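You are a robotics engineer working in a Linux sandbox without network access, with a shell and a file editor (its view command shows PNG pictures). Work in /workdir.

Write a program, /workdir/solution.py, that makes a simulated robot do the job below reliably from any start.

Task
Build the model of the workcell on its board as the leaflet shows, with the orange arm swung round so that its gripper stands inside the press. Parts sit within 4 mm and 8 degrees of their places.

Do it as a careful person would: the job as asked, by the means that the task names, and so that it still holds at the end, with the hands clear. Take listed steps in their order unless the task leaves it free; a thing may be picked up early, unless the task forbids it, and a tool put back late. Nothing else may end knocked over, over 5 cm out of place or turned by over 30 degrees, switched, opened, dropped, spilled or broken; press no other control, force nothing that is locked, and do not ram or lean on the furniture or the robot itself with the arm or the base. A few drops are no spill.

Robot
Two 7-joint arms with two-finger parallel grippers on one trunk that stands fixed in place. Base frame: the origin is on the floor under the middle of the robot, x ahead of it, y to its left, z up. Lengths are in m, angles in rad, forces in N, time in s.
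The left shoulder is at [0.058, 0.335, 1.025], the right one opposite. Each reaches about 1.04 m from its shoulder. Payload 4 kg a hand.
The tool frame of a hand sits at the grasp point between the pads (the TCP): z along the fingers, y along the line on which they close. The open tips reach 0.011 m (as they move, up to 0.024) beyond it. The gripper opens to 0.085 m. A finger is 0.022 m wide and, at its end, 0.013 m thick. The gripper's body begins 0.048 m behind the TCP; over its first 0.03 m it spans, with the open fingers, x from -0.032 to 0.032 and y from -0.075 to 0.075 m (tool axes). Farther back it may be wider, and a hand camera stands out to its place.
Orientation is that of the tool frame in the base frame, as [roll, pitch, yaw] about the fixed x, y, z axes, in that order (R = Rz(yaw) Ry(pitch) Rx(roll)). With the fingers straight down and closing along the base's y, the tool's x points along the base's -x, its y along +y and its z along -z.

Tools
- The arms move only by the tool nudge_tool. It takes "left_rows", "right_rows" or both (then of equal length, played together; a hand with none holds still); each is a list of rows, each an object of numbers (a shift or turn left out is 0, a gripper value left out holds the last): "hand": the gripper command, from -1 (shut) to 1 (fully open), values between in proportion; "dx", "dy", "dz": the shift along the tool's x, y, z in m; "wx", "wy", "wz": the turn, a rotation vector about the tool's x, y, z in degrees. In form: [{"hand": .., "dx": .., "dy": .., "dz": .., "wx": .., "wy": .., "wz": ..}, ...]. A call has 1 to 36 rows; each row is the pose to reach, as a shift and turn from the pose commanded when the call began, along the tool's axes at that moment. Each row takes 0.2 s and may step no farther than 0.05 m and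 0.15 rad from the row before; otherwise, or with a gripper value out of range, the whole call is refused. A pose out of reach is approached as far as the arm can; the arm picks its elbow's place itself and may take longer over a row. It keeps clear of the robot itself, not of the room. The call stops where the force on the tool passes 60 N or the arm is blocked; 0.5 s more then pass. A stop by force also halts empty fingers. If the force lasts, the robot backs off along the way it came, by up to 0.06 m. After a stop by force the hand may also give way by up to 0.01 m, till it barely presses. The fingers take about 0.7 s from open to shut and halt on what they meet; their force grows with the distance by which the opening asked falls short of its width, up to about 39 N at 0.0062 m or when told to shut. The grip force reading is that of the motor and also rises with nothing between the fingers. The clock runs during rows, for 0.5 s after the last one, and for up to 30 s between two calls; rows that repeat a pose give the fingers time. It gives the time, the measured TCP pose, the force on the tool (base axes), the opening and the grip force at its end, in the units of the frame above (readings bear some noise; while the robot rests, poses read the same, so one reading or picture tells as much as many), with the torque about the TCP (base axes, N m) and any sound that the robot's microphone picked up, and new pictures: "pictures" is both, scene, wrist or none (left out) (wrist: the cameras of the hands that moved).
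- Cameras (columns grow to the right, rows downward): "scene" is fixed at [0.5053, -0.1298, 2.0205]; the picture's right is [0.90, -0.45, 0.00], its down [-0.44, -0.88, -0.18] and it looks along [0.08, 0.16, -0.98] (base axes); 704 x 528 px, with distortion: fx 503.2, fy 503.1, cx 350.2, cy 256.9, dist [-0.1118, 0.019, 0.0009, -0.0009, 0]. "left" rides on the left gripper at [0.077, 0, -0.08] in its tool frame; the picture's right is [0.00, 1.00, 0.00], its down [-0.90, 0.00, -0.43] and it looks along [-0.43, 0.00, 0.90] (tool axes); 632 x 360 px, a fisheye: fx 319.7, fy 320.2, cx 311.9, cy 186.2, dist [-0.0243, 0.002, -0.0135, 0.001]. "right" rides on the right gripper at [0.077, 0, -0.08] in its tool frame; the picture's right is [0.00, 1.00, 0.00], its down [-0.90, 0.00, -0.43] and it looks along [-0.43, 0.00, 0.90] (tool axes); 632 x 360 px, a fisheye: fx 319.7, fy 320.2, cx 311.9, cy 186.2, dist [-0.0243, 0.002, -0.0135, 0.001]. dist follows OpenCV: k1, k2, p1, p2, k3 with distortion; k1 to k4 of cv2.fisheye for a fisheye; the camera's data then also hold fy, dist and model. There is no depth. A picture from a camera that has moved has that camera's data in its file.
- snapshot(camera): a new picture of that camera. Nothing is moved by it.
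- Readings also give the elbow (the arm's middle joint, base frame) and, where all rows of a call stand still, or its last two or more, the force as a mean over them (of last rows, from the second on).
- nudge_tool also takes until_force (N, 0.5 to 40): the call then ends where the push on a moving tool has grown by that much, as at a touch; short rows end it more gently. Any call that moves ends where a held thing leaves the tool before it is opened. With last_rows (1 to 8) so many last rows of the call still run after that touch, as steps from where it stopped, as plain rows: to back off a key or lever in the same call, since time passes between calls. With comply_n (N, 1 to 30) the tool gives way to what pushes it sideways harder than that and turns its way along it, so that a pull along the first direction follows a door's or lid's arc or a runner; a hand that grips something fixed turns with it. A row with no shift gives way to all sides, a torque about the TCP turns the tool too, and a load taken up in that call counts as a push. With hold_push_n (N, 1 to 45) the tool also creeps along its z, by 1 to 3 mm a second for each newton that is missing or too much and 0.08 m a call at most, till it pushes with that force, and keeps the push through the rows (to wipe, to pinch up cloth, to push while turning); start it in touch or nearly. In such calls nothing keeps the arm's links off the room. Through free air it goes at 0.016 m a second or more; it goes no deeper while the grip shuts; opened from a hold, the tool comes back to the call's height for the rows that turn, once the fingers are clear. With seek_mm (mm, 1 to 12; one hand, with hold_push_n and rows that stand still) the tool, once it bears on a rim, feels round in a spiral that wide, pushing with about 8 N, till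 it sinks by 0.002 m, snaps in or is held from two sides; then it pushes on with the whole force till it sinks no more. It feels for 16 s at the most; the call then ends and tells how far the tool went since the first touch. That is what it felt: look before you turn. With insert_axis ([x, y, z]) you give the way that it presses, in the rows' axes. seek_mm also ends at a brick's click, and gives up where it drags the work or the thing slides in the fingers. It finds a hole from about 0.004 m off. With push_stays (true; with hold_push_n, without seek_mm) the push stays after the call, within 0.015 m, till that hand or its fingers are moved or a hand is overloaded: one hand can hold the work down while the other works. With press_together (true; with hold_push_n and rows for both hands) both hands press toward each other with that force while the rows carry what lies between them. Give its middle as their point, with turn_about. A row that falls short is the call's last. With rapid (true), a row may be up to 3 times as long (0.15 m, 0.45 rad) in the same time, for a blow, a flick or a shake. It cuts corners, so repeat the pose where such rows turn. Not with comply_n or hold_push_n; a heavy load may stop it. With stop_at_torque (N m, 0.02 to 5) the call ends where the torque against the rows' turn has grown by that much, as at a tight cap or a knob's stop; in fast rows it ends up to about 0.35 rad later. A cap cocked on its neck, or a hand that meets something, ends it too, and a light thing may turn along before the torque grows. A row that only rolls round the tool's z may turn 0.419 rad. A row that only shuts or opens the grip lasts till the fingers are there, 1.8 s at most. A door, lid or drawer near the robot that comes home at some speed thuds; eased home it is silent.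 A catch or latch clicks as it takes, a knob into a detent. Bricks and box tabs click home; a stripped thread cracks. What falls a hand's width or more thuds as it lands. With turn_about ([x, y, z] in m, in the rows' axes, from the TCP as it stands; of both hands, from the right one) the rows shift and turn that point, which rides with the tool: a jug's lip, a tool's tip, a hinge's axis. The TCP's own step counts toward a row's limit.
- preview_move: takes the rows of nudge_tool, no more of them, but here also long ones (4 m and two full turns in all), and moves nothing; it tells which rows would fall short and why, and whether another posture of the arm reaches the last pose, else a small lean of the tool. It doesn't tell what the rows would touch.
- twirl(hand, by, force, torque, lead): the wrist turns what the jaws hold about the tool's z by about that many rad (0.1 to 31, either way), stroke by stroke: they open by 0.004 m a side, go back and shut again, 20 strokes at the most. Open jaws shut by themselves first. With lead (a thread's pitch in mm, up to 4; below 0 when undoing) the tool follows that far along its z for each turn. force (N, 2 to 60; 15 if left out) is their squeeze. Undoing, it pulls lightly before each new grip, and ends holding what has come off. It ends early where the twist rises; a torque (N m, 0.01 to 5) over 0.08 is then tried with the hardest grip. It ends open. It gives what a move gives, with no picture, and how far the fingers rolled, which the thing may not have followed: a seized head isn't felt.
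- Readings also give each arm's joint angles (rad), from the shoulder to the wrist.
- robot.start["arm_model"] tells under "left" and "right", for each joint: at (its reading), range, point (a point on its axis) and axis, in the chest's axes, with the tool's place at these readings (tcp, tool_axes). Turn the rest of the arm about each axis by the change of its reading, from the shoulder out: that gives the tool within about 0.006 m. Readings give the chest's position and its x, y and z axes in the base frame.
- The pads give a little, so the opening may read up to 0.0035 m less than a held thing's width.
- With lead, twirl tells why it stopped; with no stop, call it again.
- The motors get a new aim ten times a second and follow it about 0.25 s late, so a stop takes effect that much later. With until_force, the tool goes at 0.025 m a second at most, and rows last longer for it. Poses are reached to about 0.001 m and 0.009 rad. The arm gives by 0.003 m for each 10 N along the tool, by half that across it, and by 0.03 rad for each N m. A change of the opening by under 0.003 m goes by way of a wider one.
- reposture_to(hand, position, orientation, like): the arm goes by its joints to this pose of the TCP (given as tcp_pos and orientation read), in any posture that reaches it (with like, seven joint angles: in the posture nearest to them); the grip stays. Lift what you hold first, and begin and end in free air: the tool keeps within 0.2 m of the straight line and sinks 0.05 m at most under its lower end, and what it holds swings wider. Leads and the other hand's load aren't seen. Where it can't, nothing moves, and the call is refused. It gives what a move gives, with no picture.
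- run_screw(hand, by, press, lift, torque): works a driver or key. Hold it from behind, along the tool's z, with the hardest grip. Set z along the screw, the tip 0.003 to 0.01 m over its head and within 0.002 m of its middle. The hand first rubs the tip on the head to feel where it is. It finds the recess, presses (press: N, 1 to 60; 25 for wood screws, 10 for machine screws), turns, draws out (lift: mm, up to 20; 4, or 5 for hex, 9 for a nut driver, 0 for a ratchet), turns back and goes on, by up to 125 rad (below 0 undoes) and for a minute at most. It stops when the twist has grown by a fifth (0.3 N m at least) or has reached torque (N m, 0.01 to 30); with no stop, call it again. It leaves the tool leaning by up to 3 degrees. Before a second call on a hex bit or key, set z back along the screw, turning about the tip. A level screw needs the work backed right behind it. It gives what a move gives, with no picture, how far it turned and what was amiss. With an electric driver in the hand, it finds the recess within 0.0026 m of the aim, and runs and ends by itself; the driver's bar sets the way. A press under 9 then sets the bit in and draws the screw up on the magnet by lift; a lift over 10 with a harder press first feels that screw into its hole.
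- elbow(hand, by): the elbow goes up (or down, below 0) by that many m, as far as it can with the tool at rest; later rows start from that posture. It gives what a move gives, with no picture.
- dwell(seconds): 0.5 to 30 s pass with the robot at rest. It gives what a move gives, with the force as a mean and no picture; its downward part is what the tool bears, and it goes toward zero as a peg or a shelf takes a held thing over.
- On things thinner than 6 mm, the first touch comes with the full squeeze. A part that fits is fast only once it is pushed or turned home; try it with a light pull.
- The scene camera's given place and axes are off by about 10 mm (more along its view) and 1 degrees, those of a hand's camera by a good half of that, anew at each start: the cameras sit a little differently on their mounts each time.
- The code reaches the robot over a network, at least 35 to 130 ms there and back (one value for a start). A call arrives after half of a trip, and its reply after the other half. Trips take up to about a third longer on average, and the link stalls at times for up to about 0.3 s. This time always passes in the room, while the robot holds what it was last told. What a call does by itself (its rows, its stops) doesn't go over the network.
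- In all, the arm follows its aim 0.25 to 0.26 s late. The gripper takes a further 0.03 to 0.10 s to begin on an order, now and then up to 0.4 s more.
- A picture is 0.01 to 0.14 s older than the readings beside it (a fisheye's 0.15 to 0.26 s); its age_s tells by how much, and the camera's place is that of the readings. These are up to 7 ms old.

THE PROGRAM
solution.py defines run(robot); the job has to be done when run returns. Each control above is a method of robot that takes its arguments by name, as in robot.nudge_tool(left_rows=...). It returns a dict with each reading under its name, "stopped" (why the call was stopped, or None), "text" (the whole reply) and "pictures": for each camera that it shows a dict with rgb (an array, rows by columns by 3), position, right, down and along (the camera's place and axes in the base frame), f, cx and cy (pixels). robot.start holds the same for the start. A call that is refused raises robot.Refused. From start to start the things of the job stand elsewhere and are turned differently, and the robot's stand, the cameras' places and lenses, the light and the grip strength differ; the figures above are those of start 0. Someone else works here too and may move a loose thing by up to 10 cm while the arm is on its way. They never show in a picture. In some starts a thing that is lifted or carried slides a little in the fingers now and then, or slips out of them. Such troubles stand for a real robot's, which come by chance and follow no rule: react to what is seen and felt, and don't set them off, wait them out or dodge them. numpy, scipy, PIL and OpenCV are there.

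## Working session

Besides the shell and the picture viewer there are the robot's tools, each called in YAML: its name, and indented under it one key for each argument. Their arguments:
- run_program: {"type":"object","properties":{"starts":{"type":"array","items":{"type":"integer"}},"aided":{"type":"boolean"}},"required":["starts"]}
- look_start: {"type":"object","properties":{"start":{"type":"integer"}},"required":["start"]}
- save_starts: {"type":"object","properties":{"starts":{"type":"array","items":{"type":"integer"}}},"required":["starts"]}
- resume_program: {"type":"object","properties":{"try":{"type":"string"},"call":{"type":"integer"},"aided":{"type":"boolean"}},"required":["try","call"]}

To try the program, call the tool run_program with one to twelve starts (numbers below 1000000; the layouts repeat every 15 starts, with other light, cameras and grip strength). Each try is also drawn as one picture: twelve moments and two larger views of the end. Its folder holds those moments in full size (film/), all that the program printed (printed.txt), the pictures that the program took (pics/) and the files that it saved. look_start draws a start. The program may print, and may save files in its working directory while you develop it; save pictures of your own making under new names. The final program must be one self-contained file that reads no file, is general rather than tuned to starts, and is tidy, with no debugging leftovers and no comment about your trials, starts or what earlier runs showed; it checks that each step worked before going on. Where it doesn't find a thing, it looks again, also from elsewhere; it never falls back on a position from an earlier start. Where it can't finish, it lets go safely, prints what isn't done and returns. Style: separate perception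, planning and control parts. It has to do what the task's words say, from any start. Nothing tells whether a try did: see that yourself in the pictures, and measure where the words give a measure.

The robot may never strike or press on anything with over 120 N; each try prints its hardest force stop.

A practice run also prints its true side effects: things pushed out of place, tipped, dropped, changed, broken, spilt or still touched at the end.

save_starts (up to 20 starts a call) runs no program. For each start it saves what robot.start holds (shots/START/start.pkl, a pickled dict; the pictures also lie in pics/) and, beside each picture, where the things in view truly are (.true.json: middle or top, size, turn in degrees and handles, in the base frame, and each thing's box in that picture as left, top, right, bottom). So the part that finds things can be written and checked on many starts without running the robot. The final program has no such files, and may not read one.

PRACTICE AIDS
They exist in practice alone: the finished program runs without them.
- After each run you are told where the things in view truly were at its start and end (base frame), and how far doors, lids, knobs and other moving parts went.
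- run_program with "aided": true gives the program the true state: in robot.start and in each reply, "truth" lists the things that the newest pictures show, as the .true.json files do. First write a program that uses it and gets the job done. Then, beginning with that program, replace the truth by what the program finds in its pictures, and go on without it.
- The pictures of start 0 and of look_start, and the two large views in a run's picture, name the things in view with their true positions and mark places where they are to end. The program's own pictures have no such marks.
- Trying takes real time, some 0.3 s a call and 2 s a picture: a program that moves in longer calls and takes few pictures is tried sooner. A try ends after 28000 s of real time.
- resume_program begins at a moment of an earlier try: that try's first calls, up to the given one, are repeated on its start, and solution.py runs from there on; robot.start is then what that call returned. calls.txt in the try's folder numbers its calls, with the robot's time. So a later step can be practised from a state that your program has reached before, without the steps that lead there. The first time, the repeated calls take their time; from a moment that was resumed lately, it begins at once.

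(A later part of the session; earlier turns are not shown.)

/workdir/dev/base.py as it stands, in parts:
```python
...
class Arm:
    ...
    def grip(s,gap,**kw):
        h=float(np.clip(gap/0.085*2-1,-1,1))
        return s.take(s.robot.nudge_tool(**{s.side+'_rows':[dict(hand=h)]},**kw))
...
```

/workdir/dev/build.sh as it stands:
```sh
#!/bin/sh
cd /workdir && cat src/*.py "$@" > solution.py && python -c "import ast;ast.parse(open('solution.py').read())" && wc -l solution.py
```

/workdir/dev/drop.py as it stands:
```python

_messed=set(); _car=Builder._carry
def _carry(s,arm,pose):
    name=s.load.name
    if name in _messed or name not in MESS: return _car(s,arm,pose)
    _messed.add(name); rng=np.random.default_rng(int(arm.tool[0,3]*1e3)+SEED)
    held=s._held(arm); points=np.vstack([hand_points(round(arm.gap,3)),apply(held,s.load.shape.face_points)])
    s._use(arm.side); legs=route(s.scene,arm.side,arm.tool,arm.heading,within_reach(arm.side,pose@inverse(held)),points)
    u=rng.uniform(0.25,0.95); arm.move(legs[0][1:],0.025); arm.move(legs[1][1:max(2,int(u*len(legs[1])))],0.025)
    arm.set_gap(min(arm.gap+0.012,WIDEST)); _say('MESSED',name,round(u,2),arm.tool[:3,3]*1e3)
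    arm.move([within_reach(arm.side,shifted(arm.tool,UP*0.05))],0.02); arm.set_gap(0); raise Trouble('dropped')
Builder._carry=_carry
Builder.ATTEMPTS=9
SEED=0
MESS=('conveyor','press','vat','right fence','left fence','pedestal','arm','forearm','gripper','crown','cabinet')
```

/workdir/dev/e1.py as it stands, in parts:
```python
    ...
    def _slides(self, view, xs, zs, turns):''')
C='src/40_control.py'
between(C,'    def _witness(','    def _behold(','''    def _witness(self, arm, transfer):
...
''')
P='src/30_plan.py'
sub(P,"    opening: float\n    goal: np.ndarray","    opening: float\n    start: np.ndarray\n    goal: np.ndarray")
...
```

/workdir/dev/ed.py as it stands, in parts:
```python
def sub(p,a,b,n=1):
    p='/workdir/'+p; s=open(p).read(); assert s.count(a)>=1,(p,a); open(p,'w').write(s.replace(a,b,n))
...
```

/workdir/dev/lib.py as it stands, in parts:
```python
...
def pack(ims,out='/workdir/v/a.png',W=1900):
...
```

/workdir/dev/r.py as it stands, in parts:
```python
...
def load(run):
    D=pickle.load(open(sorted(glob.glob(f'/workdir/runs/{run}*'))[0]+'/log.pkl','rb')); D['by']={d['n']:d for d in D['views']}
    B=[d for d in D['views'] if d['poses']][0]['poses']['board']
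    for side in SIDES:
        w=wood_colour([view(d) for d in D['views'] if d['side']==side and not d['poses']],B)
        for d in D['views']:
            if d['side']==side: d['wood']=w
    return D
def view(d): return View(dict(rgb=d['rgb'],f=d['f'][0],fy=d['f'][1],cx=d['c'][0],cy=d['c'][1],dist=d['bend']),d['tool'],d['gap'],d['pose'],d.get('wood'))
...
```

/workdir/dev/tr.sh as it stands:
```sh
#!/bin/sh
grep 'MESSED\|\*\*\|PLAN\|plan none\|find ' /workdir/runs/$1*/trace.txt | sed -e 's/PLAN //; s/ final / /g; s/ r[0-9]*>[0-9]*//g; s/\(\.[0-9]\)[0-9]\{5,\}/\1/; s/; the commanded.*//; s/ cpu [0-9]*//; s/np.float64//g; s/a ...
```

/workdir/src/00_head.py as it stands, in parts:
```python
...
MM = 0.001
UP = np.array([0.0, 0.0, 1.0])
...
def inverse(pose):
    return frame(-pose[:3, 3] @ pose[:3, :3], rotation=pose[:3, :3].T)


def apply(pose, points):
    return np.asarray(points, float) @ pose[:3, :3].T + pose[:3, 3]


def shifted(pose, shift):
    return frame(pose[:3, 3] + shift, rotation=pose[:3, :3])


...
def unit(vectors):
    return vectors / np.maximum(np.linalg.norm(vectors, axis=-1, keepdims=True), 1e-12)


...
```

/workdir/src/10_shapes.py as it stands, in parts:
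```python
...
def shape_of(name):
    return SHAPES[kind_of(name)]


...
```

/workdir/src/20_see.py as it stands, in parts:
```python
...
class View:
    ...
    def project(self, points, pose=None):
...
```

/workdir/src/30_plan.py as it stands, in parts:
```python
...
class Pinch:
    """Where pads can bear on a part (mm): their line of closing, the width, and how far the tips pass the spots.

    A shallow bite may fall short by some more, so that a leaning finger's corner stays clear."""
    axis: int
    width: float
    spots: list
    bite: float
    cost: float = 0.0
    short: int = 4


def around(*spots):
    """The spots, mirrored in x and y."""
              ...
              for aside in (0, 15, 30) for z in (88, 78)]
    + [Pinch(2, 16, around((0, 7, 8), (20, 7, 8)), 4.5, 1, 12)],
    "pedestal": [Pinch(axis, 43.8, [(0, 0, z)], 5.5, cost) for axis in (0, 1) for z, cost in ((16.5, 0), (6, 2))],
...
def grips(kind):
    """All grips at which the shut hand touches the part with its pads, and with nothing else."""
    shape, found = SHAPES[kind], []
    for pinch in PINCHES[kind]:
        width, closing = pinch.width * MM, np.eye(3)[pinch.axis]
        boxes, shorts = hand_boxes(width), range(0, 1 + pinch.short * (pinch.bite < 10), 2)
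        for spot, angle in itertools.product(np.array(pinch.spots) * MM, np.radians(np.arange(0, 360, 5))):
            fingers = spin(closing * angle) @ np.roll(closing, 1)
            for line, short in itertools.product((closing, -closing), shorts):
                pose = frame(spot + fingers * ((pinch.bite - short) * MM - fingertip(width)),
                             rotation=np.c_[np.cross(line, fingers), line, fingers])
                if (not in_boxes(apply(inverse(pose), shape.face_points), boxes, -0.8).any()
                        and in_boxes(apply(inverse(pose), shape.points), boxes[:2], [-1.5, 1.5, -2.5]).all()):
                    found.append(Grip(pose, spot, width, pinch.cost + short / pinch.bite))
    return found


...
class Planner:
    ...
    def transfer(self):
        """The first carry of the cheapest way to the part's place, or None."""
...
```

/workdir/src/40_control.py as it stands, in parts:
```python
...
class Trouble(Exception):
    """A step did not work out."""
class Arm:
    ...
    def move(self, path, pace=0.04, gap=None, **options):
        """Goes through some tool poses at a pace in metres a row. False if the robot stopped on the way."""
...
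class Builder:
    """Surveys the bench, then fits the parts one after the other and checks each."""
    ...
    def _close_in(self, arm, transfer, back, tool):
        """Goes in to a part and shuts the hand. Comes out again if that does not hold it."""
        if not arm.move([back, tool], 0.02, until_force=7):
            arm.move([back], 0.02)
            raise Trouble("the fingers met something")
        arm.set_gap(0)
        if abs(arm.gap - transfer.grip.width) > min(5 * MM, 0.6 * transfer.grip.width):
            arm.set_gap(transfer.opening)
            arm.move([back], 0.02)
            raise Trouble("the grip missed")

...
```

```bash
cd /workdir; cp -r src src_bak024; cat dev/ed.py; cd dev; PYTHONPATH=. python - <<'E'
from ed import *
sub('30_plan.py','''    A shallow bite may fall short by some more, so that a leaning finger's corner stays clear."""
    axis: int
    width: float
    spots: list
    bite: float
    cost: float = 0.0
    short: int = 4
''','''    A shallow bite may fall short by some more, so that a leaning finger's corner stays clear.
    Where little stands out to be gripped, the hand may grope farther, till it touches."""
    axis: int
    width: float
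    spots: list
    bite: float
    cost: float = 0.0
    short: int = 4
    grope: float = 0.0
''')
sub('30_plan.py',"4.5, 1, 12)]","4.5, 1, 12, grope=3)]")
sub('30_plan.py','''    width: float
    cost: float


@dataclass
class Transfer''','''    width: float
    cost: float
    grope: float


@dataclass
class Transfer''')
sub('30_plan.py',"pinch.cost + short / pinch.bite))","pinch.cost + short / pinch.bite, pinch.grope * MM))")
sub('40_control.py','''            raise Trouble("the fingers met something")
''','''            raise Trouble("the fingers met something")
        if transfer.grip.grope:
            arm.move([shifted(tool, -transfer.grip.grope * UP)], 0.001, until_force=2)
''')
E
cd ..; grep -n "grope" src/*.py; cat > dev/later.py <<'E'
MESS=('pedestal','arm','forearm','gripper','crown','cabinet'); Builder.ATTEMPTS=14
E
dev/build.sh dev/trace.py dev/drop.py dev/later.py
```

```text
def sub(p,a,b,n=1):
    p='/workdir/'+p; s=open(p).read(); assert s.count(a)>=1,(p,a); open(p,'w').write(s.replace(a,b,n))
def between(p,a,b,new):
    p='/workdir/'+p; s=open(p).read(); i=s.index(a); j=s.index(b,i) if b else len(s); open(p,'w').write(s[:i]+new+s[j:])
2252 solution.pyTraceback (most recent call last):
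  File "<stdin>", line 2, in <module>
  File "/workdir/dev/ed.py", line 2, in sub
    p='/workdir/'+p; s=open(p).read(); assert s.count(a)>=1,(p,a); open(p,'w').write(s.replace(a,b,n))
                       ~~~~^^^
FileNotFoundError: [Errno 2] No such file or directory: '/workdir/30_plan.py'
```

```bash
cd /workdir/dev; PYTHONPATH=. python - <<'E'
from ed import *
sub('src/30_plan.py','''    A shallow bite may fall short by some more, so that a leaning finger's corner stays clear."""
    axis: int
    width: float
    spots: list
    bite: float
    cost: float = 0.0
    short: int = 4
''','''    A shallow bite may fall short by some more, so that a leaning finger's corner stays clear.
    Where little stands out to be gripped, the hand may grope farther, till it touches."""
    axis: int
    width: float
    spots: list
    bite: float
    cost: float = 0.0
    short: int = 4
    grope: float = 0.0
''')
sub('src/30_plan.py',"4.5, 1, 12)]","4.5, 1, 12, grope=3)]")
sub('src/30_plan.py','''    width: float
    cost: float


@dataclass
class Transfer''','''    width: float
    cost: float
    grope: float


@dataclass
class Transfer''')
sub('src/30_plan.py',"pinch.cost + short / pinch.bite))","pinch.cost + short / pinch.bite, pinch.grope * MM))")
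sub('src/40_control.py','''            raise Trouble("the fingers met something")
''','''            raise Trouble("the fingers met something")
        if transfer.grip.grope:
            arm.move([shifted(tool, -transfer.grip.grope * UP)], 0.001, until_force=2)
''')
E
cd ..; grep -n "grope" src/*.py; dev/build.sh dev/trace.py dev/drop.py dev/later.py
```

```text
src/30_plan.py:18:    Where little stands out to be gripped, the hand may grope farther, till it touches."""
src/30_plan.py:25:    grope: float = 0.0
src/30_plan.py:45:    + [Pinch(2, 16, around((0, 7, 8), (20, 7, 8)), 4.5, 1, 12, grope=3)],
src/30_plan.py:65:    grope: float
src/30_plan.py:117:                    found.append(Grip(pose, spot, width, pinch.cost + short / pinch.bite, pinch.grope * MM))
src/40_control.py:280:        if transfer.grip.grope:
src/40_control.py:281:            arm.move([shifted(tool, -transfer.grip.grope * UP)], 0.001, until_force=2)
2257 solution.py
```

run_program:
  starts: [56,57,58,59]
  aided: true

```text
start 56: the program ran to its end; ended at 1753 s after 1065 calls; force stops 0; side effects: none; picture: runs/025_start56/film.png
truly, at the start (base frame, m): model press middle [0.762, 0.389, 0.8], turned -122.0 degrees; model press crown middle [0.627, 0.494, 0.75], turned -104.0 degrees; model cabinet middle [0.647, 0.417, 0.76], turned -94.0 degrees; model vat middle [0.725, 0.483, 0.789], turned -104.0 degrees; model conveyor middle [0.754, -0.342, 0.767], turned -116.0 degrees; model fence middle [0.871, 0.37, 0.79], turned -76.0 degrees; model fence middle [0.837, -0.21, 0.79], turned -91.0 degrees; model pedestal middle [0.569, -0.162, 0.761], turned -88.0 degrees; orange model arm middle [0.63, -0.232, 0.777], turned -100.0 degrees; orange model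 forearm middle [0.684, -0.175, 0.748], turned -95.0 degrees; model gripper middle [0.765, -0.221, 0.746], turned -63.0 degrees; layout board middle [0.685, 0.11, 0.747], turned -90.0 degrees
truly, at the end (base frame, m): model press middle [0.64, 0.237, 0.806], turned -90.0 degrees; model press crown middle [0.64, 0.237, 0.868], turned -90.0 degrees; model cabinet middle [0.64, 0.237, 0.891], turned -90.0 degrees; model vat middle [0.747, 0.238, 0.795], turned -89.0 degrees; model conveyor middle [0.685, -0.048, 0.773], turned -90.0 degrees; model fence middle [0.78, 0.145, 0.796], turned -90.0 degrees; model fence middle [0.78, 0.039, 0.796], turned -90.0 degrees; model pedestal middle [0.64, 0.075, 0.767], turned -90.0 degrees; orange model arm middle [0.64, 0.078, 0.806], turned -90.0 degrees; orange model forearm middle [0.64, 0.13, 0.832], turned -90.0 degrees; model gripper middle [0.639, 0.218, 0.828], turned -90.0 degrees
vat SLID [ 0.27 -0.04 -6.52 -0.02 -0.08  0.02]
pedestal: dropped
arm: dropped
reposture right
forearm: dropped
reposture left
forearm SLID [ 0.03  0.24 -0.31 -0.51 -0.01 -0.39]
gripper: dropped
gripper: stopped in row 1 (right hand): the held thing left the tool; the commanded pose is now the measured one
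crown: dropped
crown: stopped in row 6 (left hand): the held thing left the tool; the commanded pose is now the measured one
cabinet: dropped
reposture left
cabinet: stopped in row 4 (left hand): the held thing left the tool; the commanded pose is now the measured one
cabinet: stopped in row 7 (right hand): the held thing left the tool; the commanded pose is now the measured one
cabinet SLID [-0.06 16.64 -3.19 20.82 -0.26 -0.18]
cabinet: it does not show in its place
cabinet SLID [ 0.02  7.64 -1.04 11.41 -0.02  0.09]
cabinet: it does not show in its place
The model is built.
cpu 311 MB 592

start 57: the program ran to its end; ended at 1297 s after 732 calls; force stops 0; side effects: none; picture: runs/025_start57/film.png
truly, at the start (base frame, m): model press middle [0.725, 0.401, 0.8], turned -68.0 degrees; model press crown middle [0.611, 0.516, 0.75], turned -115.0 degrees; model cabinet middle [0.593, 0.405, 0.76], turned -124.0 degrees; model vat middle [0.727, 0.545, 0.789], turned -83.0 degrees; model conveyor middle [0.631, -0.332, 0.767], turned -94.0 degrees; model fence middle [0.84, 0.286, 0.79], turned -87.0 degrees; model fence middle [0.855, -0.16, 0.79], turned -63.0 degrees; model pedestal middle [0.591, -0.163, 0.761], turned -95.0 degrees; orange model arm middle [0.597, -0.237, 0.777], turned -101.0 degrees; orange model forearm middle [0.683, -0.173, 0.748], turned -113.0 degrees; model gripper middle [0.776, -0.218, 0.746], turned -67.0 degrees; layout board middle [0.685, 0.11, 0.747], turned -90.0 degrees
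truly, at the end (base frame, m): model press middle [0.64, 0.237, 0.806], turned -90.0 degrees; model press crown middle [0.64, 0.237, 0.868], turned -90.0 degrees; model cabinet middle [0.64, 0.237, 0.891], turned 91.0 degrees; model vat middle [0.747, 0.238, 0.795], turned -90.0 degrees; model conveyor middle [0.685, -0.048, 0.773], turned -90.0 degrees; model fence middle [0.78, 0.145, 0.796], turned -90.0 degrees; model fence middle [0.78, 0.039, 0.796], turned -90.0 degrees; model pedestal middle [0.64, 0.074, 0.767], turned -90.0 degrees; orange model arm middle [0.64, 0.078, 0.806], turned -90.0 degrees; orange model forearm middle [0.64, 0.13, 0.832], turned -90.0 degrees; model gripper middle [0.639, 0.218, 0.828], turned -89.0 degrees
pedestal: dropped
arm: dropped
forearm: dropped
gripper: dropped
reposture right
crown: dropped
crown: not where it was: cabinet
cabinet: dropped
cabinet SLID [-1.66  0.06 -5.77 -0.    0.95  0.04]
cabinet: it does not show in its place
The model is built.
cpu 202 MB 602

start 58: the program ran to its end; ended at 1366 s after 792 calls; force stops 0; side effects: none; picture: runs/025_start58/film.png
truly, at the start (base frame, m): model press middle [0.708, 0.389, 0.8], turned -73.0 degrees; model press crown middle [0.599, 0.446, 0.75], turned -102.0 degrees; model cabinet middle [0.615, 0.343, 0.76], turned -85.0 degrees; model vat middle [0.707, 0.54, 0.789], turned -81.0 degrees; model conveyor middle [0.759, -0.345, 0.767], turned -59.0 degrees; model fence middle [0.86, 0.422, 0.79], turned -94.0 degrees; model fence middle [0.881, -0.175, 0.79], turned -73.0 degrees; model pedestal middle [0.6, -0.152, 0.761], turned -86.0 degrees; orange model arm middle [0.618, -0.265, 0.777], turned -70.0 degrees; orange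 model forearm middle [0.691, -0.202, 0.748], turned -102.0 degrees; model gripper middle [0.763, -0.214, 0.746], turned -90.0 degrees; layout board middle [0.685, 0.11, 0.747], turned -90.0 degrees
truly, at the end (base frame, m): model press middle [0.641, 0.237, 0.806], turned -90.0 degrees; model press crown middle [0.641, 0.237, 0.868], turned -90.0 degrees; model cabinet middle [0.641, 0.237, 0.891], turned -90.0 degrees; model vat middle [0.747, 0.238, 0.795], turned -89.0 degrees; model conveyor middle [0.685, -0.048, 0.773], turned -90.0 degrees; model fence middle [0.78, 0.145, 0.796], turned -90.0 degrees; model fence middle [0.78, 0.039, 0.796], turned -90.0 degrees; model pedestal middle [0.64, 0.075, 0.767], turned -90.0 degrees; orange model arm middle [0.64, 0.078, 0.806], turned -90.0 degrees; orange model forearm middle [0.641, 0.13, 0.832], turned -90.0 degrees; model gripper middle [0.641, 0.218, 0.828], turned -90.0 degrees
conveyor SLID [ 1.05  0.09 -0.03  0.12 -1.84  0.04]
pedestal: dropped
reposture right
arm: dropped
forearm: dropped
gripper: dropped
crown: dropped
reposture left
cabinet: it does not show where it was
cabinet: dropped
The model is built.
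cpu 269 MB 583

start 59: the program ran to its end; ended at 1312 s after 611 calls; force stops 0; side effects: md pedestal on the floor; picture: runs/025_start59/film.png
truly, at the start (base frame, m): model press middle [0.735, 0.374, 0.8], turned -64.0 degrees; model press crown middle [0.627, 0.522, 0.75], turned -86.0 degrees; model cabinet middle [0.57, 0.351, 0.76], turned -80.0 degrees; model vat middle [0.761, 0.487, 0.789], turned -103.0 degrees; model conveyor middle [0.662, -0.352, 0.767], turned -79.0 degrees; model fence middle [0.901, 0.372, 0.79], turned -124.0 degrees; model fence middle [0.815, -0.154, 0.79], turned -93.0 degrees; model pedestal middle [0.593, -0.147, 0.761], turned -91.0 degrees; orange model arm middle [0.596, -0.251, 0.777], turned -66.0 degrees; orange model forearm middle [0.709, -0.225, 0.748], turned -95.0 degrees; model gripper middle [0.764, -0.204, 0.746], turned -88.0 degrees
truly, at the end (base frame, m): model press middle [0.64, 0.237, 0.806], turned -90.0 degrees; model press crown middle [0.627, 0.522, 0.75], turned -86.0 degrees; model cabinet middle [0.57, 0.351, 0.76], turned -80.0 degrees; model vat middle [0.747, 0.238, 0.795], turned -89.0 degrees; model conveyor middle [0.685, -0.048, 0.773], turned -90.0 degrees; model fence middle [0.779, 0.144, 0.796], turned -90.0 degrees; model fence middle [0.78, 0.039, 0.796], turned -90.0 degrees; model pedestal middle [0.357, -0.181, 0.021], turned -50.0 degrees; orange model arm middle [0.596, -0.251, 0.777], turned -66.0 degrees; orange model forearm middle [0.709, -0.225, 0.748], turned -95.0 degrees; model gripper middle [0.764, -0.204, 0.746], turned -88.0 degrees
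conveyor SLID [ 1.26 -0.   -0.01  0.   -2.21  0.04]
press: not where it was: press
right fence: stopped in row 8 (left hand): the held thing left the tool; the commanded pose is now the measured one
pedestal: dropped
pedestal SLID [ 0.35 -4.37 -2.13  4.29  0.75 -0.83]
pedestal: stopped in row 13 (right hand): the held thing left the tool; the commanded pose is now the measured one
pedestal: no way to grip it was found
reposture left
pedestal: no way to grip it was found
reposture left
reposture left
pedestal: no way to grip it was found
reposture left
reposture left
pedestal: no way to grip it was found
reposture left
reposture left
Stopped: the pedestal could not be fitted
Not fitted: pedestal, arm, forearm, gripper, crown, cabinet
cpu 477 MB 578
```

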